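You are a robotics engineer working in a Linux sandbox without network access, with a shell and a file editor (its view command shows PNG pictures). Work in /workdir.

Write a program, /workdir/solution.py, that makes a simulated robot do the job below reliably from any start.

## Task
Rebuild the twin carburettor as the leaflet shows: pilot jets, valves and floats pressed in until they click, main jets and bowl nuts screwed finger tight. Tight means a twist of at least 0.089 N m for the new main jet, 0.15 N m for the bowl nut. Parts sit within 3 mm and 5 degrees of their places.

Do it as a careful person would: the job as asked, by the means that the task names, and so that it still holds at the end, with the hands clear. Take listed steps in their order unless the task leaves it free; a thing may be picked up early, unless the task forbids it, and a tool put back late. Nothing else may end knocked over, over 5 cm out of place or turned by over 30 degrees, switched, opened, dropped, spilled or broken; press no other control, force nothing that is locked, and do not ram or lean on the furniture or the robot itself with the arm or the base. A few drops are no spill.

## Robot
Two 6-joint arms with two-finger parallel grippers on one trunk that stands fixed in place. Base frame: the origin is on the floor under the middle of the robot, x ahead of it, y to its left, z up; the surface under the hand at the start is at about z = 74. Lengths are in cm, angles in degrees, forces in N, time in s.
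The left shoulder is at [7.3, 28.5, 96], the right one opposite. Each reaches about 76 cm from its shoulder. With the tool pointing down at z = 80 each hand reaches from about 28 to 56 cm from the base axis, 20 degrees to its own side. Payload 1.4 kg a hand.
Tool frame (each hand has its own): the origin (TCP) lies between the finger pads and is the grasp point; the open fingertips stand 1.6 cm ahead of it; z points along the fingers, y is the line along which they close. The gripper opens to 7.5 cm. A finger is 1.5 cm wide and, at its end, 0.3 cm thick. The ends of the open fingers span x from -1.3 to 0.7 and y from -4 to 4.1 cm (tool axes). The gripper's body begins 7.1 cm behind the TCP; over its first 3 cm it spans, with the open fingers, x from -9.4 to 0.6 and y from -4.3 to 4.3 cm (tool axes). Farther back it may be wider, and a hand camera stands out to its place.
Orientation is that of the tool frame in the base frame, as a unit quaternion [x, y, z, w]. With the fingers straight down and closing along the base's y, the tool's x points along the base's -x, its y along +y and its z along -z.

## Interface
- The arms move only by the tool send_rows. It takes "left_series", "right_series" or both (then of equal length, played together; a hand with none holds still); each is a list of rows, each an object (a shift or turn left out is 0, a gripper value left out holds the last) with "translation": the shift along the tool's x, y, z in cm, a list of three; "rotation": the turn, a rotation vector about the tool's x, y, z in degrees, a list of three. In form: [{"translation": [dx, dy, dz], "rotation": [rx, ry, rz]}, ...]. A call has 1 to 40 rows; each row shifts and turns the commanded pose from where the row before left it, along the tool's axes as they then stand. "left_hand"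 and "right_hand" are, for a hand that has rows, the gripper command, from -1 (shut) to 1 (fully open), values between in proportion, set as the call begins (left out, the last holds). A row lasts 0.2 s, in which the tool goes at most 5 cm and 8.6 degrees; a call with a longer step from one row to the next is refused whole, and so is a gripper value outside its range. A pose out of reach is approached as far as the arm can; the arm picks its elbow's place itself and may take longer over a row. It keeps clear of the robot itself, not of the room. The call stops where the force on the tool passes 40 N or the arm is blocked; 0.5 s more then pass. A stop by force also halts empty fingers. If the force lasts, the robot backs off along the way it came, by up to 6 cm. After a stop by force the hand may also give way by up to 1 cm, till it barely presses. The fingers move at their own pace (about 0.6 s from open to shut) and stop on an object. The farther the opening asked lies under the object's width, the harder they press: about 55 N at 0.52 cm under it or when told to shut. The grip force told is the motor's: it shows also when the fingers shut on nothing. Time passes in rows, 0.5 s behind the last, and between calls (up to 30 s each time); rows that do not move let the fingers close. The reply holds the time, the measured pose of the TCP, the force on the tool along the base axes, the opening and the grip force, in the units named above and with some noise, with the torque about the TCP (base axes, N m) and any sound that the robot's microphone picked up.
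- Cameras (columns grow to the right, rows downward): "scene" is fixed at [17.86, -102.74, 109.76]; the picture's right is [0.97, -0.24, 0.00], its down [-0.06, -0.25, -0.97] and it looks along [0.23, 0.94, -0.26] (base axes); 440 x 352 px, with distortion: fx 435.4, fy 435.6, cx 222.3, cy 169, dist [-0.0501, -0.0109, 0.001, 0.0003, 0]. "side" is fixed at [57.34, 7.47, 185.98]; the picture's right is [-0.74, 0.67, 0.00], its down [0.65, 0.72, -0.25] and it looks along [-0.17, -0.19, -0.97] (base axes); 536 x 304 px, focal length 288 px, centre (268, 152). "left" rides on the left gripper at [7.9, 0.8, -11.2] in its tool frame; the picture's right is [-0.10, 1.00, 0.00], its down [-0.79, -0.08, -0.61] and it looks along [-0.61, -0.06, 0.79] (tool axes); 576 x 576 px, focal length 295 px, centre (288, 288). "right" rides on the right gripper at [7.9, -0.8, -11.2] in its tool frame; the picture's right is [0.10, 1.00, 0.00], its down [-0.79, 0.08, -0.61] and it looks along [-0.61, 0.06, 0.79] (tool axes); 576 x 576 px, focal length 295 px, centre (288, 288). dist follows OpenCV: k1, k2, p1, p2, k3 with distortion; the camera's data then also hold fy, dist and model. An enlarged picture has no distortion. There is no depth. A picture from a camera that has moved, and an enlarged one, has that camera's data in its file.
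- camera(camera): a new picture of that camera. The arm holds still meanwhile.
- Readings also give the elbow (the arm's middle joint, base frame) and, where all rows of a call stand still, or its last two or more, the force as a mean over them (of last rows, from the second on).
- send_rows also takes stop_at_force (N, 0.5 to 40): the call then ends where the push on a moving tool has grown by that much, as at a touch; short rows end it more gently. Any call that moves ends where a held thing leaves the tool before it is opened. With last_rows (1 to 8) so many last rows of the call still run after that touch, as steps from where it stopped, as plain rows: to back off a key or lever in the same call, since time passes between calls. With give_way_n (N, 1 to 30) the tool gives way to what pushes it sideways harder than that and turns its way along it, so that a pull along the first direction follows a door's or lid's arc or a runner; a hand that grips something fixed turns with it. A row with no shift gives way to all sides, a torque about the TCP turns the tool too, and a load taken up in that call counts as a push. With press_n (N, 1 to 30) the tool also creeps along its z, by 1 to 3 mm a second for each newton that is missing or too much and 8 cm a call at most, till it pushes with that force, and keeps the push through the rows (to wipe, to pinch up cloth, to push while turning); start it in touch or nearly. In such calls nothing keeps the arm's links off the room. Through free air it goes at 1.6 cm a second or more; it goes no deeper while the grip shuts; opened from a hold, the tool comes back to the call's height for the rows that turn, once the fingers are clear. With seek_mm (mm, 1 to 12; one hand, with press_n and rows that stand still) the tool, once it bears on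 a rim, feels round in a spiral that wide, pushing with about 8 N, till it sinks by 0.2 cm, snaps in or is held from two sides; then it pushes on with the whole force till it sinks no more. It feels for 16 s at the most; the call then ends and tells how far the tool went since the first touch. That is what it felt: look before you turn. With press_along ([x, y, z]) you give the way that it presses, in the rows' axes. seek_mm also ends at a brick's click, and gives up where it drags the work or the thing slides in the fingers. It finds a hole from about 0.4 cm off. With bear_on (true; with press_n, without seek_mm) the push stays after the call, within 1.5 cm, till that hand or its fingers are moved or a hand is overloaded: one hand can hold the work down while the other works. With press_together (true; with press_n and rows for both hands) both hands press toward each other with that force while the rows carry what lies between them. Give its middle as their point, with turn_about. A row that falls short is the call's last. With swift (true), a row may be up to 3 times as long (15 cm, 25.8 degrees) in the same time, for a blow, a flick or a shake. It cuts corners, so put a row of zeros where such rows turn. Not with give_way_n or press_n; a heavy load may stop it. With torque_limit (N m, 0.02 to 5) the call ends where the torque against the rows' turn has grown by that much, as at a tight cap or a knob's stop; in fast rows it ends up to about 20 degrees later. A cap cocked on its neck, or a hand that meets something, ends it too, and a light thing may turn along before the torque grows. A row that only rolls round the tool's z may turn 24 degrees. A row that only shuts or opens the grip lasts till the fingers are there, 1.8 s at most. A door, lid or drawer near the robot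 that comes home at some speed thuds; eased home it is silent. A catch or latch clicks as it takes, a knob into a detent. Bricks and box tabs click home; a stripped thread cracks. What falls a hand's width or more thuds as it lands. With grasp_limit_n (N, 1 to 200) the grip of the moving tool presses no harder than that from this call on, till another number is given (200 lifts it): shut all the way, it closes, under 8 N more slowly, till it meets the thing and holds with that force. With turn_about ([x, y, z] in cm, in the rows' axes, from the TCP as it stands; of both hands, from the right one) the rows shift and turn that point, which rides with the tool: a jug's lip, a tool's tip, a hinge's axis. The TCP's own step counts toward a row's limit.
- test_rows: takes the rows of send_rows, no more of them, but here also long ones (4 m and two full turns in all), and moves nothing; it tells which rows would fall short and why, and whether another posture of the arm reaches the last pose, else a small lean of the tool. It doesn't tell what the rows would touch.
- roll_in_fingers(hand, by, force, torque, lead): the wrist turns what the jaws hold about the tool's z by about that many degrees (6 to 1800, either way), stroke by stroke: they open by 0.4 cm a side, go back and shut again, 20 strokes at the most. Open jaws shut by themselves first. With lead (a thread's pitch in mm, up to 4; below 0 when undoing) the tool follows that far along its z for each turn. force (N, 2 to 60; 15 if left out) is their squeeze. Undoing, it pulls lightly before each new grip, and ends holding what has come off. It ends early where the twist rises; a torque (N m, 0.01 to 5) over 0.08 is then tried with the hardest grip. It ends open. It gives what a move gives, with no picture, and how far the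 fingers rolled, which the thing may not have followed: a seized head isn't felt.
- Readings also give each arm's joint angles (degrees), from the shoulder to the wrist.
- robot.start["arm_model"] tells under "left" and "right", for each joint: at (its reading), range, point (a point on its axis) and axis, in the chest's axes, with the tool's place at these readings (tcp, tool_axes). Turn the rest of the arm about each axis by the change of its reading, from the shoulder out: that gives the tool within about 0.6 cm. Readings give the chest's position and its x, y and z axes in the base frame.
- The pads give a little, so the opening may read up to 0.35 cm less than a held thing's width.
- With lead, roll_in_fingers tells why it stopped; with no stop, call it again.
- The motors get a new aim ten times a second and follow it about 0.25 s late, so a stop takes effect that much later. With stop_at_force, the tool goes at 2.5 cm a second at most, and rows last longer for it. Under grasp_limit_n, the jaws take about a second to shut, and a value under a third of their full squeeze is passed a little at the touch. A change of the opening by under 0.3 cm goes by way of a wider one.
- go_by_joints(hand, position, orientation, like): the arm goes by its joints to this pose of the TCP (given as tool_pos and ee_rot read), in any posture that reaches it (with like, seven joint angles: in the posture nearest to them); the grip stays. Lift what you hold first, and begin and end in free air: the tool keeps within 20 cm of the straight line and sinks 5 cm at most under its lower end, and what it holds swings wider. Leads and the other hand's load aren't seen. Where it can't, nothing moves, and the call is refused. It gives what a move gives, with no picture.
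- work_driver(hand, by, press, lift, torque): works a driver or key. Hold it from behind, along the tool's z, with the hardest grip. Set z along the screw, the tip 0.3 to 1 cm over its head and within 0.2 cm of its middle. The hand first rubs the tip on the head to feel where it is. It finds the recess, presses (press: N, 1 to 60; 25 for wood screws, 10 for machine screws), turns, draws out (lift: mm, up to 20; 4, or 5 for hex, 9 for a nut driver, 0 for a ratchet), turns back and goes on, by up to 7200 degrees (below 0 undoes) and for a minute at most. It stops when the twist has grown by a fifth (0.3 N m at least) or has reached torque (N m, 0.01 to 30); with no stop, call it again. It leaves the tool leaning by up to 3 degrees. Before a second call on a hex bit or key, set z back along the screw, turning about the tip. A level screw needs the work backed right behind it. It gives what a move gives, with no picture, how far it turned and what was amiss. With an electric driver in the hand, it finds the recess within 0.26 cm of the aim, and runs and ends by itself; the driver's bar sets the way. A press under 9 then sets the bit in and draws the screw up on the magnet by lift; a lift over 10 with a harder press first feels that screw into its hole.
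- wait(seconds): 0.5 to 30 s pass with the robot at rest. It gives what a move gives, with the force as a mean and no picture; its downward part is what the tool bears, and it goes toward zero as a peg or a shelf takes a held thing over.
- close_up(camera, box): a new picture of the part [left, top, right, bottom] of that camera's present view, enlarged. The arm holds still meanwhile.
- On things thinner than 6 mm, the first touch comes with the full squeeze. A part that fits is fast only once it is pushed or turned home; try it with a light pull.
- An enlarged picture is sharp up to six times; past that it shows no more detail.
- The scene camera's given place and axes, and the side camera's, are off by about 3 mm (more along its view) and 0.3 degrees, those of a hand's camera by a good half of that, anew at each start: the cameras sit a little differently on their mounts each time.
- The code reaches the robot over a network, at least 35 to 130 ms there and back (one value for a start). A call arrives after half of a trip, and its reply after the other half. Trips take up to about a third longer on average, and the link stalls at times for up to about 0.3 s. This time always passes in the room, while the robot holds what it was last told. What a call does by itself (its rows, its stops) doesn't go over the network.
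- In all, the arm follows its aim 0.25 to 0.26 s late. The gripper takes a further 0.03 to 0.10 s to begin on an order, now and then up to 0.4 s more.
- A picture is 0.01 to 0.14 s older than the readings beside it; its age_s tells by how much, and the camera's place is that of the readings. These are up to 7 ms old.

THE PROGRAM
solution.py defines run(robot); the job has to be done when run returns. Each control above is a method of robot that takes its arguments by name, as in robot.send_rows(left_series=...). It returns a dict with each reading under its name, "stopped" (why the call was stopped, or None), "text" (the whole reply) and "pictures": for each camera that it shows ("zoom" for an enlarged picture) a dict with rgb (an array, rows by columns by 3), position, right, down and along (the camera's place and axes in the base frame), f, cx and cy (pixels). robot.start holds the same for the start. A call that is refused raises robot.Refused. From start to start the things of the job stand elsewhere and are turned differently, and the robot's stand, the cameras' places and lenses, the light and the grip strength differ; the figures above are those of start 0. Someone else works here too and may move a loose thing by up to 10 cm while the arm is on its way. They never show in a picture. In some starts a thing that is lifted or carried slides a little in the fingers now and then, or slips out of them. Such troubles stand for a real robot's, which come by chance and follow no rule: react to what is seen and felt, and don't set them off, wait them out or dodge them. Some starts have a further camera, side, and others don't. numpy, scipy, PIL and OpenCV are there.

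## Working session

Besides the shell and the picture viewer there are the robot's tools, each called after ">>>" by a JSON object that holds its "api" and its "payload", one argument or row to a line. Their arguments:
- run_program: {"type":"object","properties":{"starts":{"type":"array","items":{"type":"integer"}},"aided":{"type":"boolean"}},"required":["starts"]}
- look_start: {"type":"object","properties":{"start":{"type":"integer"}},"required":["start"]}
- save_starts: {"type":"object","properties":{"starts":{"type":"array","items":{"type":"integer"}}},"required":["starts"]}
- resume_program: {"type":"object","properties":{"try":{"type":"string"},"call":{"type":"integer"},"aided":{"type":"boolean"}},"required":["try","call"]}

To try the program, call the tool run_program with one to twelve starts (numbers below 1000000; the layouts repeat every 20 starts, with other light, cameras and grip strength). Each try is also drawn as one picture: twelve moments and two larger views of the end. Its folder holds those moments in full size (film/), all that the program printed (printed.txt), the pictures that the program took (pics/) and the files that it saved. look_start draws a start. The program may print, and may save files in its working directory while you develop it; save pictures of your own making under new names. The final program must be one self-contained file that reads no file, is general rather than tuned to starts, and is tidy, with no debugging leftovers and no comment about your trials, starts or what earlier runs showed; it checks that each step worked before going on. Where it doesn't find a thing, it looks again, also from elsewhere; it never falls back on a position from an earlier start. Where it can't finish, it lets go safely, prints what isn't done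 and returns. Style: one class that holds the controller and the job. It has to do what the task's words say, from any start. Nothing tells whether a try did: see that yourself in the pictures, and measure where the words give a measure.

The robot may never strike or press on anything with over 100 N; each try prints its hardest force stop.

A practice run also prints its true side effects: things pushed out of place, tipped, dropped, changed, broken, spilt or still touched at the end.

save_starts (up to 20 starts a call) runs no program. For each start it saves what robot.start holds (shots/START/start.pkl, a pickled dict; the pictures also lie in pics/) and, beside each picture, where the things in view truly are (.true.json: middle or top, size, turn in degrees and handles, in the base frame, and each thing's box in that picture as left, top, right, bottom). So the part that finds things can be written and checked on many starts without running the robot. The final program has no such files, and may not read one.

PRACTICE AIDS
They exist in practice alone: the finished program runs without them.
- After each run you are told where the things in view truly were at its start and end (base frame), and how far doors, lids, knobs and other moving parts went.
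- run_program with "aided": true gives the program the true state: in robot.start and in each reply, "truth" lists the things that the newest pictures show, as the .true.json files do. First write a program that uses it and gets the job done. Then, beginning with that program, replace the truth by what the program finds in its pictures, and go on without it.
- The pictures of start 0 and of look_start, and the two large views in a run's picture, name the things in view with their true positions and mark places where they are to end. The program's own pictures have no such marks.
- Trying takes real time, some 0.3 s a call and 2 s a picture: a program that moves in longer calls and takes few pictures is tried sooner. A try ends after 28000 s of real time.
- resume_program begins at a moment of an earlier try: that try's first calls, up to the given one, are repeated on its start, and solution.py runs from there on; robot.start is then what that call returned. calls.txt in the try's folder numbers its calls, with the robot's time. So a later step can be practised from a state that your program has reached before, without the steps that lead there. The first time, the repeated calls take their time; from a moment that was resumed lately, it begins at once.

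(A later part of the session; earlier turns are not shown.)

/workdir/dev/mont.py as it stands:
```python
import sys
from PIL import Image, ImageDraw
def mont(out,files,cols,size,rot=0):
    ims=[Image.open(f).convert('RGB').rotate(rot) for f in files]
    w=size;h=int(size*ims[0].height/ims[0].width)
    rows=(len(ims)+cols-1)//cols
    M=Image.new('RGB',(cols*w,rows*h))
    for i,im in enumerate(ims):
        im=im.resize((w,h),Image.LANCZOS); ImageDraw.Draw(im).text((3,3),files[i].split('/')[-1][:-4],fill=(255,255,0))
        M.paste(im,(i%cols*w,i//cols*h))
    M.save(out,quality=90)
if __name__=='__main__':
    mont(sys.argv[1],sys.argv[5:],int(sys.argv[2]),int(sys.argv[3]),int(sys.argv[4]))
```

```bash
cd /workdir; cat dev/sum dev/lg; for s in 78 69 92; do echo "== $s"; grep -nE "SETBACK|CRASH|=====|Error|END" runs/038_start$s/log.txt | cut -c1-160 | tail -32; done
```

```text
#!/bin/bash
for d in /workdir/runs/$1_start*; do echo "== ${d##*start}"; grep -E "SETBACK|CRASH|END|leant|pop|crack|thud|Error" $d/log.txt | sed 's/; the commanded pose is now the measured one//;s/  */ /g' | cut -c1-${2:-150} | head -${3:-14}; done
#!/bin/bash
# dev/lg RUN START FROM TO
awk -v a=$3 -v b=$4 '{n=($1=="#")?$2:$1; if(n+0>=a && n+0<=b) print}' /workdir/runs/$1_start$2/log.txt | sed 's/  */ /g;s/\b0\././g' | cut -c1-${5:-170}
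== 78
1:0 t0 ===== emulsion tube 0 0
29:88 t170 ===== emulsion tube 1 0
56:117 t204 ===== pilot jet 0 0
82:148 t243 ===== pilot jet 1 0
110:184 t283 ===== float valve 0 0
141:225 t365 ===== float valve 1 0
173:259 t412 ===== main jet 0 0
247:376 t597 ===== main jet 1 0
319:484 t780 ===== float 0 0
322:487 t788 SETBACK the float is not where it was
324:490 t793 ===== float 0 1
350:CRASH Traceback (most recent call last):
368:AttributeError: 'NoneType' object has no attribute 'hand'
370:573 t953 END 9 cpu 132.19 mem 271
== 69
1:0 t0 ===== emulsion tube 0 0
30:84 t162 ===== emulsion tube 1 0
56:121 t208 ===== pilot jet 0 0
83:152 t257 ===== pilot jet 1 0
110:182 t292 ===== float valve 0 0
141:212 t365 ===== float valve 1 0
172:239 t406 ===== main jet 0 0
274:401 t628 ===== main jet 1 0
346:511 t812 ===== float 0 0
389:569 t895 ===== float 1 0
416:595 t929 ===== gasket 0 0
426:607 t955 SETBACK stopped in row 20 (left hand): the held thing left the tool; the commanded pose is now the measured one
428:610 t960 ===== gasket 0 1
467:705 t1126 SETBACK the gasket does not sit in its place
469:706 t1126 ===== gasket 0 2
492:786 t1268 SETBACK the gasket does not sit in its place
494:787 t1268 ===== gasket 0 3
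516:810 t1295 SETBACK the gasket does not sit in its place
518:811 t1295 ===== gasket 0 4
530:825 t1311 ===== gasket 1 0
534:828 t1324 SETBACK the gasket cannot be brought to its seat
536:831 t1330 ===== gasket 1 1
542:889 t1448 SETBACK something holds the hand up
544:892 t1453 ===== gasket 1 2
550:951 t1574 SETBACK something holds the hand up
552:CRASH Traceback (most recent call last):
564:952 t1574 END 11 cpu 190.59 mem 324
== 92
1:0 t0 ===== emulsion tube 0 0
30:94 t192 ===== emulsion tube 1 0
56:127 t228 ===== pilot jet 0 0
102:192 t350 ===== pilot jet 1 0
129:221 t389 ===== float valve 0 0
149:247 t446 SETBACK stopped in row 6 (right hand): the held thing left the tool; the commanded pose is now the measured one
151:250 t450 ===== float valve 0 1
191:432 t885 SETBACK something holds the hand up
202:447 t908 ===== float valve 0 2
234:599 t1265 SETBACK something holds the hand up
245:614 t1287 ===== float valve 0 3
293:830 t1805 SETBACK something holds the hand up
305:846 t1827 ===== float valve 0 4
342:1008 t2199 SETBACK something holds the hand up
346:1013 t2211 SETBACK stopped in row 23 (right hand): the held thing left the tool; the commanded pose is now the measured one
348:1016 t2215 ===== float valve 0 5
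420:1291 t2905 SETBACK something holds the hand up
422:CRASH Traceback (most recent call last):
434:1292 t2905 END 4 cpu 691.46 mem 428
```

```bash
cd /workdir && dev/lg 038 69 595 960 150 | grep -v "settled" | head -120; ls runs/038_start69/v | awk -F_ '$1>594' | grep jpg | tr '\n' ' '
```

```text
595 t929 locate [ . .02 -.04] [-.7 -. .1] share .72 len 75.6
595 t929 SEATED? [-. -.02 -.03 -.73 -.01 .07]
595 t929 DONE float 1 cpu 106 [([45.4, 3.4, 85.2], 0), ([34.4, 2.9, 85.2], 0)]
595 t929 ===== gasket 0 0
595 t929 PLAN [49. 16.3 75.9] up 1.00 [l 20/.58>20/-.03 c9 @[46.1 2.7 84.9]]
598 t941 locate [-.12 .14 .02] [-.1 . .1] share .82 len 72.8
602 t945 locate [-.03 -.13 .04] [-.1 . -.1] share .81 len 72.8
605 t949 shut 6.54 6.0 [ . -.06 .13]
606 t950 bring 5.07 -.03 [-33. 47. -25. 57. -17. 55.]
 # 607 send_rows stopped in row 20 (left hand): the held thing left the tool; the commanded pose is now the measured one []
607 t955 SETBACK stopped in row 20 (left hand): the held thing left the tool; the commanded pose is now the measured one
610 t960 ===== gasket 0 1
665 t1056 FOUND [] []
665 t1056 PLAN [ 47.8 -32.1 75.9] up 1.00 [r 20/.71>20/-.03 c9 @[46.3 2.6 84.8]]
667 t1076 locate [-.03 -.07 .06] [ .1 -.1 -.2] share .81 len 72.6
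670 t1079 locate [-.02 .08 -.02] [-.1 . .1] share .83 len 72.4
673 t1082 shut 6.54 6.9 [-. -.03 .15]
674 t1084 bring 5.47 -.03 [ 37. 56. -41. 63. 16. -52.]
676 t1089 held [-.02 .03 -.3 ] [-.4 .3 -.7] share .69 len 69.0
676 t1089 bring 4.5 -.03 [ 37. 55. -41. 63. 16. -53.]
677 t1089 carb [ .06 -.14 .04] [-. . -.1] share .72 len 190.8
681 t1092 carb [-.09 .07 .01] [-.1 -.1 .1] share .74 len 142.7
682 t1093 hover [-.02 . ] h 1.98 tilt .3 F [-2.8, -1.9, -.9] Tz -.05 op 6.54
683 t1095 lower 0 [-.06 -.07] h 1.67 tilt .2 F [-1.6, -.5, -.1] Tz -.03 op 6.54
684 t1096 lower 0 [ .04 -.03] h 1.02 tilt .0 F [.1, -.1, .8] Tz .0 op 6.54
685 t1097 lower 0 [.14 .04] h .82 tilt .4 F [.8, .6, .5] Tz -.02 op 6.54
686 t1098 lower 0 [-.04 -.05] h .57 tilt .3 F [2.1, .4, -1.4] Tz -.01 op 6.54
687 t1100 lower 0 [-.04 -.04] h .44 tilt .3 F [3.2, 1.4, 2.9] Tz .03 op 6.54
690 t1104 rose [-.02 .05 2.78] 7.35
691 t1104 carb [ .01 -. -.03] [ .1 -. . ] share .73 len 190.1
692 t1104 locate [ .01 -.11 .34] [ 1.5 -.8 -.3] share .54 len 65.0
692 t1104 SEATED? [ . -.11 .34 1.51 -.81 -.25]
695 t1114 carb [.15 .21 . ] [.2 .1 .1] share .61 len 228.8
696 t1114 locate [-.03 -.1 .56] [6.4 .1 .4] share .79 len 69.2
696 t1114 SEATED? [-.03 -.1 .56 6.41 .1 .39]
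698 t1118 carb [-.09 -.04 -.02] [-.1 .2 -. ] share .63 len 143.9
699 t1118 locate [.18 .01 .34] [ 6.2 -.8 .1] share .68 len 66.2
699 t1118 SEATED? [ .18 .01 .34 6.21 -.8 .09]
701 t1122 carb [-. -.07 .04] [ .2 -.2 -.1] share .61 len 225.6
702 t1122 locate [-.03 -.09 .57] [6.5 .1 .4] share .79 len 69.2
702 t1122 SEATED? [-.03 -.09 .57 6.48 .05 .36]
704 t1126 carb [-.01 .04 -.07] [-.2 .2 . ] share .64 len 142.8
705 t1126 locate [.18 .01 .32] [ 6.3 -.9 .2] share .67 len 65.8
705 t1126 SEATED? [ .18 . .32 6.29 -.92 .18]
705 t1126 SETBACK the gasket does not sit in its place
706 t1126 ===== gasket 0 2
760 t1221 FOUND [] []
762 t1241 carb [ .12 .11 -. ] [-. -.2 .2] share .64 len 204.0
766 t1244 carb [-.07 -.04 .01] [ . -. -.1] share .63 len 185.8
769 t1249 shut 6.61 5.7 [ . -.01 .14]
772 t1254 rose [.01 .03 3.34] 7.38
773 t1254 carb [ .02 -.03 .01] [ . .1 -.1] share .63 len 208.0
774 t1254 locate [-.08 -.34 .27] [5.1 1.4 .6] share .56 len 64.2
774 t1254 SEATED? [-.09 -.34 .27 5.07 1.44 .6 ]
776 t1255 carb [-.04 -.04 -.03] [ .1 -. -.1] share .64 len 216.8
777 t1255 locate [ .04 -.09 .57] [6.3 1.6 .2] share .77 len 68.8
777 t1255 SEATED? [ .03 -.08 .57 6.35 1.63 .22]
779 t1260 carb [-.01 .07 -.02] [-.1 .2 . ] share .63 len 141.1
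780 t1260 locate [.21 .01 .34] [ 6.2 .8 -.1] share .68 len 67.0
780 t1260 SEATED? [ .21 .01 .34 6.17 .84 -.06]
782 t1263 carb [ .04 -.03 .04] [ .1 -.2 .1] share .64 len 220.8
783 t1263 locate [ .01 -.1 .55] [6.4 1.7 .2] share .76 len 68.4
783 t1263 SEATED? [ .01 -.1 .55 6.36 1.67 .17]
785 t1268 carb [-.03 .02 -.05] [-.2 .2 . ] share .64 len 142.8
786 t1268 locate [.21 .01 .34] [ 6.1 .8 -.2] share .67 len 66.8
786 t1268 SEATED? [ .21 .01 .34 6.11 .8 -.15]
786 t1268 SETBACK the gasket does not sit in its place
787 t1268 ===== gasket 0 3
789 t1272 carb [ .05 -.04 .06] [ .1 -.3 -. ] share .64 len 215.2
791 t1274 carb [-.06 .02 -.02] [-. -. .] share .66 len 184.3
793 t1276 shut 6.54 7.3 [-. .03 .14]
796 t1280 rose [ .12 -.1 3.44] 7.46
797 t1280 carb [ .01 -.05 -. ] [ .1 -. -.1] share .64 len 208.0
798 t1280 locate [ .04 -.07 .6 ] [6.4 1.7 .1] share .83 len 66.0
798 t1280 SEATED? [ .03 -.07 .6 6.42 1.67 .12]
800 t1282 carb [ .02 .02 -. ] [-. .2 .1] share .67 len 216.7
801 t1282 locate [ .04 -.11 .55] [6.3 1.8 . ] share .79 len 68.6
801 t1282 SEATED? [ .03 -.11 .55 6.29 1.79 .05]
803 t1287 carb [-.03 .02 -.04] [-. .1 -.1] share .62 len 144.5
804 t1287 locate [ .06 -.08 .56] [6.3 1.8 . ] share .77 len 69.6
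804 t1287 SEATED? [ .06 -.08 .56 6.34 1.8 .03]
806 t1291 carb [ .06 -.01 .04] [ .1 -.3 . ] share .64 len 215.2
807 t1291 locate [ .04 -.1 .56] [6.4 1.6 .1] share .78 len 68.6
807 t1291 SEATED? [ .03 -.1 .56 6.41 1.62 .1 ]
809 t1295 carb [-.05 .05 -.02] [-.1 .3 . ] share .63 len 143.9
810 t1295 locate [ .04 -.08 .57] [ 6.3 1.9 -. ] share .79 len 69.6
810 t1295 SEATED? [ .04 -.08 .57 6.27 1.87 -.02]
810 t1295 SETBACK the gasket does not sit in its place
811 t1295 ===== gasket 0 4
813 t1300 carb [ .06 -.05 .02] [ .1 -.3 . ] share .65 len 202.4
816 t1303 carb [-.06 . .02] [-.1 . -.1] share .66 len 181.4
819 t1306 shut 6.54 5.5 [-. .07 .14]
820 t1307 lower 0 [ .11 -.05] h .57 tilt .1 F [.6, .4, .8] Tz .01 op 6.54
823 t1311 rose [ .19 -.13 3.16] 7.35
824 t1311 carb [-.04 -.03 -.05] [-. . -.] share .66 len 196.8
825 t1311 locate [-.02 .04 .04] [-2.5 1. -.4] share .41 len 49.8
825 t1311 SEATED? [-.02 .04 .04 -2.45 .96 -.38]
825 t1311 DONE gasket 0 cpu 151 [([45.7, 8.2, 81.0], 88), ([45.4, 3.6, 85.5], 6)]
825 t1311 ===== gasket 1 0
825 t1311 PLAN [46.7 7.1 81. ] up .04 [l -43/-.12>45/.10 c29 @[49. 16.3 75.8]] [l 10/.76>10/-.03 c8 @[35.2 2.5 84.8]]
828 t1324 locate [-.68 -.06 -.25] [-1.5 1.4 8.6] share .52 len 30.8
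828 t1324 OBSTACLE None
828 t1324 SETBACK the gasket cannot be brought to its seat
831 t1330 ===== gasket 1 1
884 t1422 FOUND [] []
884 t1422 PLAN [46. 7.3 81. ] up .08 [l -37/-.01>45/.14 c20 @[ 41.7 -21.9 74.8]] [r 10/.14>10/-.03 c10 @[35.2 2.5 84.8]]
886 t1445 locate [-.11 .09 .16] [ .3 -. -.3] share .65 len 68.0
889 t1448 held up 1 [-.74 .25 -2.07] [-2.7, 2.1, 4.5] [-.1 1.08 -. 3.59 .79 .95]
889 t1448 SETBACK something holds the hand up
892 t1453 ===== gasket 1 2
945 t1548 FOUND [] []
945 t1548 PLAN [46. 7.3 81. ] up .09 [l -36/.03>45/.12 c24 @[ 41.8 -21.9 74.8]] [r 10/.11>10/-.03 c10 @[35.3 2.5 84.8]]
947 t1569 locate [-.01 .24 .2 ] [ 1.9 -.8 . ] share .63 len 69.6
951 t1574 held up 1 [-.75 .36 -1.99] [.7, 1.9, 2.4] [.03 1.11 .23 2.83 .77 .88]
951 t1574 SETBACK something holds the hand up
952 t1574 END 11 cpu 190.59 mem 324
0595_locate.jpg 0598_locate.jpg 0602_locate.jpg 0607_fail.jpg 0667_locate.jpg 0670_locate.jpg 0676_held.jpg 0677_carb.jpg 0681_carb.jpg 0691_carb.jpg 0692_locate.jpg 0695_carb.jpg 0696_locate.jpg 0698_carb.jpg 0699_locate.jpg 0701_carb.jpg 0702_locate.jpg 0704_carb.jpg 0705_fail.jpg 0705_locate.jpg 0762_carb.jpg 0766_carb.jpg 0773_carb.jpg 0774_locate.jpg 0776_carb.jpg 0777_locate.jpg 0779_carb.jpg 0780_locate.jpg 0782_carb.jpg 0783_locate.jpg 0785_carb.jpg 0786_fail.jpg 0786_locate.jpg 0789_carb.jpg 0791_carb.jpg 0797_carb.jpg 0798_locate.jpg 0800_carb.jpg 0801_locate.jpg 0803_carb.jpg 0804_locate.jpg 0806_carb.jpg 0807_locate.jpg 0809_carb.jpg 0810_fail.jpg 0810_locate.jpg 0813_carb.jpg 0816_carb.jpg 0824_carb.jpg 0825_locate.jpg 0828_fail.jpg 0828_locate.jpg 0886_locate.jpg 0889_fail.jpg 0947_locate.jpg 0951_fail.jpg 
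```

```bash
cd /workdir && dev/lg 038 92 221 860 150 | grep -v "settled" | head -140
```

```text
221 t389 locate [ . .05 -.05] [-.1 .1 -. ] share .84 len 8.6
221 t389 SEATED? [ .05 .01 -.05 -.08 .1 -. ]
221 t389 DONE pilot jet 1 cpu 88 [([39.8, -8.7, 85.3], 0), ([39.2, -19.7, 85.3], 0)]
221 t389 ===== float valve 0 0
221 t389 PLAN [28.6 -3. 74.8] up 1.00 [r 10/.93>10/.07 c6 @[43.8 -8.4 84.1]]
223 t423 locate [-.01 -.14 .13] [ .4 -.2 . ] share .72 len 16.5
229 t427 locate [-.11 .12 .04] [ .1 .1 -. ] share .75 len 16.7
235 t432 shut .85 39.0 [ .17 -. 1.61]
236 t434 bring 4.48 .12 [ 30. 40. -15. 55. 1. -7.]
238 t438 held [ .08 .08 -.06] [-.4 -1.3 -. ] share .72 len 12.2
238 t438 bring 4.07 .07 [ 30. 41. -17. 57. 1. -7.]
239 t438 carb [ .02 .05 -.01] [-. . -.] share .75 len 133.6
242 t440 carb [ .03 -.03 .01] [ . . -.] share .79 len 96.3
245 t443 hover [-.02 .04] h 1.11 tilt .4 F [3.9, 2.0, .5] Tz .02 op .83
246 t444 lower 0 [ .16 -.11] h .81 tilt .4 F [-1.2, .2, .4] Tz -.01 op .83
 # 247 send_rows stopped in row 6 (right hand): the held thing left the tool; the commanded pose is now the measured one []
247 t446 SETBACK stopped in row 6 (right hand): the held thing left the tool; the commanded pose is now the measured one
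250 t450 ===== float valve 0 1
305 t545 FOUND ['float valve'] [[51.6, 30.6, 74.6], [47.4, -25.2, 75.4], [54.0, 31.2, 74.6], [47.4, -22.5, 76.2], [56.7, 18.6, 74.6], [59.1, 18.9, 74.
309 t582 INSPECT [51.6 30.6 74.6] 2
314 t592 INSPECT [ 47.4 -25.2 75.4] 2
319 t603 INSPECT [54. 31.2 74.6] 2
324 t613 INSPECT [ 47.4 -22.5 76.2] 2
329 t623 INSPECT [56.7 18.6 74.6] 2 float valve .10 [57.6 18.3 74.7] [ 1. -. -.]; float valve .03 [57.3 18.3 74.5] [-1. -. .];
333 t628 INSPECT [59.1 18.9 74.6] 2
338 t642 INSPECT [48.3 -7.2 75.4] 2
342 t650 INSPECT [ 57. -23.7 74.6] 2
346 t657 INSPECT [40. -6.6 84.5] 2 float valve .50 [40.6 -7.7 84.3] [ .2 1. -. ]; float valve .40 [40.6 -7.7 83.9] [ .2 1. -. ]; float valve .25 [41.2
351 t675 INSPECT [42.2 -6.7 84.5] 2 float valve .32 [41.1 -5.3 84.1] [ 1. -. .]; float valve .30 [41.1 -5.3 84. ] [-1. -. -.]; float valve .25 [43.3 -
356 t695 INSPECT [44.2 -6.8 84.5] 2 float valve .23 [44. -8.1 84.7] [ .4 .9 -.3]; float valve .23 [44. -8. 84.4] [ .4 .9 -.1]; float valve .17 [45.1 -
360 t708 INSPECT [ 39.9 -10. 84.5] 2 float valve .14 [40.4 -8.9 84.4] [-.3 .9 -.1]; float valve .10 [40.5 -9.3 84.3] [ .4 -.9 -. ];
364 t718 INSPECT [ 42.1 -10.1 84.5] 2
368 t725 INSPECT [ 44.1 -10.2 84.5] 2 float valve .31 [45.3 -8.9 84.4] [ .2 1. -. ]; float valve .29 [ 43.7 -11.9 83.5] [ 1. -.2 -. ]; float valve .29
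372 t737 INSPECT [ 39.5 -17.6 84.5] 2 float valve .40 [ 40.3 -18.8 84.3] [ .4 .9 -. ]; float valve .30 [ 39.5 -16.3 84.1] [ 1. -.1 . ]; float valve .2
376 t750 INSPECT [ 41.7 -17.7 84.5] 2 float valve .26 [ 42.2 -18.3 84.5] [-.6 -.8 -. ]; float valve .18 [ 42.4 -18.1 84.4] [ .7 .6 -.4]; float valve .
380 t761 INSPECT [ 43.7 -17.8 84.6] 2 float valve .32 [ 43.7 -19.5 84.3] [ .9 -.5 . ]; float valve .28 [ 43.3 -19.1 84.3] [ .8 -.6 -. ]; float valve .
384 t773 INSPECT [ 39.4 -21. 84.6] 2
388 t780 INSPECT [ 41.6 -21.1 84.6] 2
392 t787 INSPECT [ 43.6 -21.2 84.6] 2 float valve .21 [ 44.5 -21. 84.7] [-.2 -1. -. ]; float valve .17 [ 43. -20.2 85.2] [. . 1.]; float valve .16 [ 4
397 t803 INSPECT [48.3 -4.8 75.4] 2 float valve .08 [48.9 -3.8 75.9] [-. -1. .]; float valve .04 [47.6 -3.6 75.8] [ . 1. -.];
401 t812 INSPECT [25.2 38.7 74.6] 2 float valve .19 [26.1 39. 74.6] [ .7 .7 -.1]; float valve .19 [26.1 39. 74.6] [ .7 .7 -.1]; float valve .10 [26.3 
406 t825 INSPECT [ 67.5 -43.8 74.6] 2 float valve .34 [ 68.8 -42.2 74.4] [-.9 .5 . ]; float valve .27 [ 66.2 -42.2 74.5] [-.7 .7 .1]; float valve .24 
411 t850 INSPECT [ 20.7 -10.8 74.6] 2
411 t850 PLAN [ 37.5 -40.2 75.7] up 1.00 [r 10/1.06>10/.07 c7 @[43.9 -8.5 84.1]]
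414 t864 locate [-.04 .02 .15] [-.5 -.1 -. ] share .74 len 16.4
419 t868 locate [.02 .05 .05] [-.1 -.1 -. ] share .73 len 16.6
424 t874 shut .85 40.1 [.02 . 1.52]
425 t875 bring 5.81 .07 [ 28. 40. -15. 60. -9. 60.]
427 t880 held [-.07 .04 -.04] [-2.7 -. -. ] share .69 len 12.2
427 t880 bring 3.77 .1 [ 27. 37. -10. 56. -8. 65.]
429 t881 carb [-.04 .16 -.03] [-.1 . . ] share .68 len 154.0
432 t885 held up 3 [-.37 -.09 -.67] [-1.5, -.9, 7.2] [ .22 1.58 1.77 -.78 .12 -.14]
432 t885 SETBACK something holds the hand up
436 t889 held [-.01 .01 .02] [ . -. .] share .70 len 12.2
438 t897 lower 0 [-.22 -.04] h 1.74 tilt .4 F [-.5, -.1, -.6] Tz -.02 op .85
439 t898 lower 0 [ .1 -.02] h 1.25 tilt .2 F [.2, -.1, .4] Tz .0 op .85
440 t900 lower 0 [.05 .03] h .92 tilt .3 F [.9, .6, .6] Tz .0 op .85
441 t901 lower 0 [-.12 .05] h .38 tilt .3 F [.2, .1, .7] Tz -.01 op .85
442 t902 lower 0 [.06 .05] h .26 tilt .1 F [.6, .0, 3.4] Tz .01 op .85
443 t904 lower 1.7 [ .04 -.02] h .23 tilt .3 F [-1.4, 1.6, 7.6] Tz -.04 op .85
446 t908 rose [ .14 -.05 2.88] 1.75
447 t908 locate [ .09 .04 -.04] [-1. . .] share .70 len 16.4
447 t908 ===== float valve 0 2
501 t998 FOUND ['float valve'] [[54.0, 30.6, 74.6], [51.6, 30.6, 74.6], [48.0, -19.8, 74.6], [20.7, -66.3, 74.6], [48.0, -5.1, 76.2], [47.7, -24.9, 74
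506 t1045 INSPECT [ 48. -19.8 74.6] 2 float valve .22 [ 47.3 -19.6 74.6] [-.1 -1. . ]; float valve .18 [ 47.3 -19.9 74.6] [ . 1. -.];
510 t1058 INSPECT [ 20.7 -66.3 74.6] 2
515 t1068 INSPECT [54. 30.6 74.6] 2 float valve .08 [53.3 31.4 73.5] [-.9 .3 -.3]; float valve .05 [52.9 31.3 73.6] [ 1. -.3 -. ];
519 t1076 INSPECT [51.6 30.6 74.6] 2
524 t1092 INSPECT [48. -3. 76.2] 2 float valve .13 [46. -5. 75.5] [ .4 -.9 -.3]; float valve .07 [47. -4. 75.4] [-.2 .9 -.3];
528 t1102 INSPECT [48. -5.1 76.2] 2
532 t1114 INSPECT [ 47.7 -24.9 74.6] 2 float valve .31 [ 47. -24.8 74.4] [ 1. -. .]; float valve .17 [ 47.6 -24.8 74.4] [-1. . -.];
537 t1125 INSPECT [25.5 40.2 74.6] 2 float valve .17 [26.1 39. 74.6] [ .7 .7 -.1]; float valve .12 [26.4 39.4 74.5] [-.7 -.7 -. ];
542 t1135 INSPECT [ 57.3 -23.7 74.6] 2
546 t1140 INSPECT [ 29.1 -56.1 75.4] 2
551 t1150 INSPECT [60. 18.9 74.6] 2
556 t1162 INSPECT [ 69.6 -42.3 74.6] 2 float valve .32 [ 68.8 -43.3 74.6] [ .9 .3 -.2]; float valve .23 [ 69.5 -42.6 74.1] [ .9 -.4 -. ]; float valve 
562 t1187 INSPECT [48.3 -7.2 75.4] 2 float valve .20 [48.3 -7.2 77. ] [-1. .1 . ]; float valve .12 [47.7 -6. 77. ] [ 1. -. -.];
566 t1200 INSPECT [ 54.3 -67.8 74.6] 2 float valve .26 [ 53.9 -66.6 74.8] [-.7 -.7 -.2]; float valve .24 [ 54.5 -66.6 74.8] [-.7 -.7 . ]; float valve 
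570 t1210 INSPECT [ 69.9 -31.8 74.6] 2 float valve .33 [ 69.3 -32.1 74.4] [.7 .7 . ]; float valve .26 [ 69.1 -32.1 74.5] [ .8 .6 -.1]; float valve .26
575 t1230 INSPECT [20.7 15.9 74.6] 2
575 t1230 PLAN [ 36.1 -54.2 74.9] up 1.00 [r 0/1.23>0/.09 c8 @[43.9 -8.4 84.1]]
578 t1243 locate [.01 . .24] [-.3 -. . ] share .74 len 15.7
583 t1247 locate [.04 .02 .02] [-.1 -.1 -. ] share .73 len 16.0
588 t1252 shut .85 39.1 [ .13 -. 1.59]
589 t1253 bring 5.48 .06 [ 24. 44. -21. 67. -. 67.]
591 t1258 held [-.05 .05 .01] [-1.5 -.1 -. ] share .69 len 11.6
591 t1258 bring 9.82 .1 [ 24. 43. -20. 65. 1. 62.]
593 t1259 carb [ .05 .12 -.02] [ . -. -.] share .76 len 126.8
599 t1265 held up 4 [ .04 -.1 -.61] [.2, -.8, 10.0] [ .18 2.25 1.36 -2.26 -1.49 .5 ]
599 t1265 SETBACK something holds the hand up
603 t1269 held [-. . .01] [ .2 -. . ] share .73 len 11.6
605 t1275 lower 0 [.04 .14] h 1.57 tilt .2 F [.3, -1.4, .4] Tz -.01 op .85
606 t1276 lower 0 [-.06 -.13] h 1.01 tilt .4 F [2.1, 2.8, -1.3] Tz .01 op .85
607 t1278 lower 0 [-.03 -.06] h .28 tilt .2 F [.2, .1, .1] Tz .01 op .83
608 t1280 lower 0 [ .05 -.01] h .06 tilt .1 F [.6, .0, .3] Tz -.03 op .85
609 t1281 lower 0 [ .05 -. ] h .01 tilt .1 F [-.3, -.3, 2.0] Tz .0 op .85
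610 t1283 lower 1.7 [.06 .01] h -.02 tilt .1 F [.7, .3, 6.2] Tz .0 op .85
613 t1287 rose [-.01 .16 2.82] 1.75
614 t1287 locate [ .05 .01 -.05] [ . -.2 -. ] share .74 len 15.5
614 t1287 ===== float valve 0 3
667 t1380 FOUND ['float valve'] [[51.6, 30.6, 74.6], [56.7, 18.6, 74.6], [54.0, 31.2, 74.6], [59.7, 18.9, 74.6], [48.3, -6.0, 75.4], [47.4, -24.9, 75.
671 t1416 INSPECT [56.7 18.6 74.6] 2 float valve .11 [57.6 18.3 74.7] [ 1. -. -.]; float valve .04 [56.8 18.3 74.6] [-1. -. .1];
676 t1429 INSPECT [ 20.7 -16.2 74.6] 2
681 t1446 INSPECT [20.7 10.8 74.6] 2
685 t1453 INSPECT [51.6 30.6 74.6] 2
689 t1461 INSPECT [61.5 18.9 74.6] 2
695 t1484 INSPECT [20.7 12.9 74.6] 2
699 t1492 INSPECT [26.4 40.2 74.6] 2 float valve .18 [26.1 39.1 74.5] [ .7 .7 -.1]; float valve .17 [26.1 39.1 74.5] [ .7 .7 -.1]; float valve .11 [26
703 t1502 INSPECT [54. 31.2 74.6] 2
708 t1515 INSPECT [40. -6.5 84.5] 2
713 t1530 INSPECT [42.2 -6.6 84.5] 2 float valve .24 [41.1 -5.4 83.9] [-1. -. .]; float valve .21 [40.6 -5.3 84. ] [ 1. -.1 -. ]; float valve .18 [41.
718 t1551 INSPECT [44.2 -6.7 84.5] 2 float valve .27 [44.6 -8.1 85.2] [-. -1. .2]; float valve .27 [44.9 -8.7 84.5] [ .2 .9 -.3]; float valve .19 [44.
722 t1563 INSPECT [39.9 -9.9 84.5] 2 float valve .15 [40.2 -8.5 84.4] [ .7 -.7 -.1]; float valve .02 [40.1 -8.5 84.4] [-.7 .7 . ];
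726 t1572 INSPECT [ 42.1 -10. 84.5] 2
730 t1580 INSPECT [ 44.1 -10.1 84.5] 2 float valve .34 [43.9 -8.6 84.8] [-. . -1.]; float valve .23 [ 44.9 -10. 84.8] [-.1 -1. . ]; float valve .22 [4
734 t1590 INSPECT [ 39.5 -17.5 84.5] 2 float valve .43 [ 40.4 -18.8 84. ] [.4 .9 . ]; float valve .33 [ 40. -18.7 84.2] [ .5 .8 -. ]; float valve .26 
738 t1601 INSPECT [ 41.7 -17.6 84.5] 2 float valve .20 [ 40.3 -16. 83.9] [-.2 -1. -. ]; float valve .16 [ 40.5 -16.6 83.9] [ .1 1. -.1];
742 t1610 INSPECT [ 43.7 -17.7 84.5] 2 float valve .34 [ 43.1 -18.9 84.5] [ .8 -.5 . ]; float valve .27 [ 43.2 -19.1 84.4] [ .8 -.5 -.1]; float valve 
746 t1622 INSPECT [ 39.4 -20.9 84.5] 2 float valve .17 [ 39.6 -19.7 85.3] [ . -. 1.];
750 t1630 INSPECT [ 41.6 -21. 84.5] 2 float valve .19 [ 42.9 -20. 85.1] [-. . 1.];
754 t1639 INSPECT [ 43.6 -21.1 84.5] 2 float valve .23 [ 43.1 -19.8 85.1] [ . . -1.]; float valve .21 [ 44.5 -21.1 84.8] [-.2 -1. -. ]; float valve .1
759 t1655 INSPECT [30.9 48.9 74.6] 2
764 t1663 INSPECT [ 21. -36.9 74.6] 2 float valve .26 [ 20.5 -37.3 74.4] [-1. -. -.1]; float valve .26 [ 20.5 -37.3 74.4] [-1. -. -.1]; float valve .2
769 t1677 INSPECT [59.7 18.9 74.6] 2
773 t1684 INSPECT [25.2 38.4 74.6] 2 float valve .21 [26.1 39. 74.6] [ .7 .7 -.1]; float valve .21 [26.1 39. 74.6] [ .7 .7 -.1]; float valve .13 [26.4
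777 t1693 INSPECT [33.3 47.4 74.6] 2
782 t1702 INSPECT [ 47.4 -24.9 75.4] 2 float valve .26 [ 47.2 -24.4 75. ] [ . 1. -.1]; float valve .24 [ 47.2 -24.6 75. ] [-.1 -1. -. ]; float valve .
786 t1709 INSPECT [ 59.7 -23.7 74.6] 2
790 t1714 INSPECT [ 64.5 -23.4 74.6] 2
795 t1726 INSPECT [56.4 15.9 74.6] 2
800 t1739 INSPECT [ 70.2 -32.1 74.6] 2 float valve .23 [ 68.4 -32. 74.4] [ .8 .5 -.1]; float valve .22 [ 70. -32.3 74.3] [ .8 .6 -. ]; float valve .20
805 t1756 INSPECT [48.3 63.6 76.2] 2
810 t1766 INSPECT [ 69.3 -43.5 74.6] 2 float valve .30 [ 69.2 -42.8 74.4] [ .9 .5 -. ]; float valve .28 [ 68.8 -43. 74.6] [ .9 .4 -. ]; float valve .2
810 t1766 PLAN [33. 11.2 75.7] up 1.00 [r 15/1.13>15/-.00 c10 @[43.9 -8.4 84.1]]
812 t1787 locate [-. -.01 .03] [ .2 -.2 . ] share .73 len 16.8
817 t1791 locate [-.03 .02 -. ] [-.1 -. . ] share .67 len 16.8
821 t1795 shut .85 38.6 [ .01 -. 1.61]
822 t1796 bring 6.24 .03 [30. 34. -6. 46. -2. 7.]
824 t1799 held [.07 .05 .01] [ .4 -.1 . ] share .67 len 11.7
824 t1799 bring 6.14 .0 [30. 34. -6. 46. -4. 12.]
```

```bash
cd /workdir && rm -f pics/m.jpg; v=runs/038_start69/v; python dev/mont.py pics/m.jpg 3 520 0 $v/0607_fail.jpg $v/0695_carb.jpg $v/0701_carb.jpg $v/0825_locate.jpg $v/0886_locate.jpg $v/0889_fail.jpg; ls -la pics/m.jpg
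```

```text
-rw-r--r-- 1 agent agent 359459 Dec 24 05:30 pics/m.jpg
```

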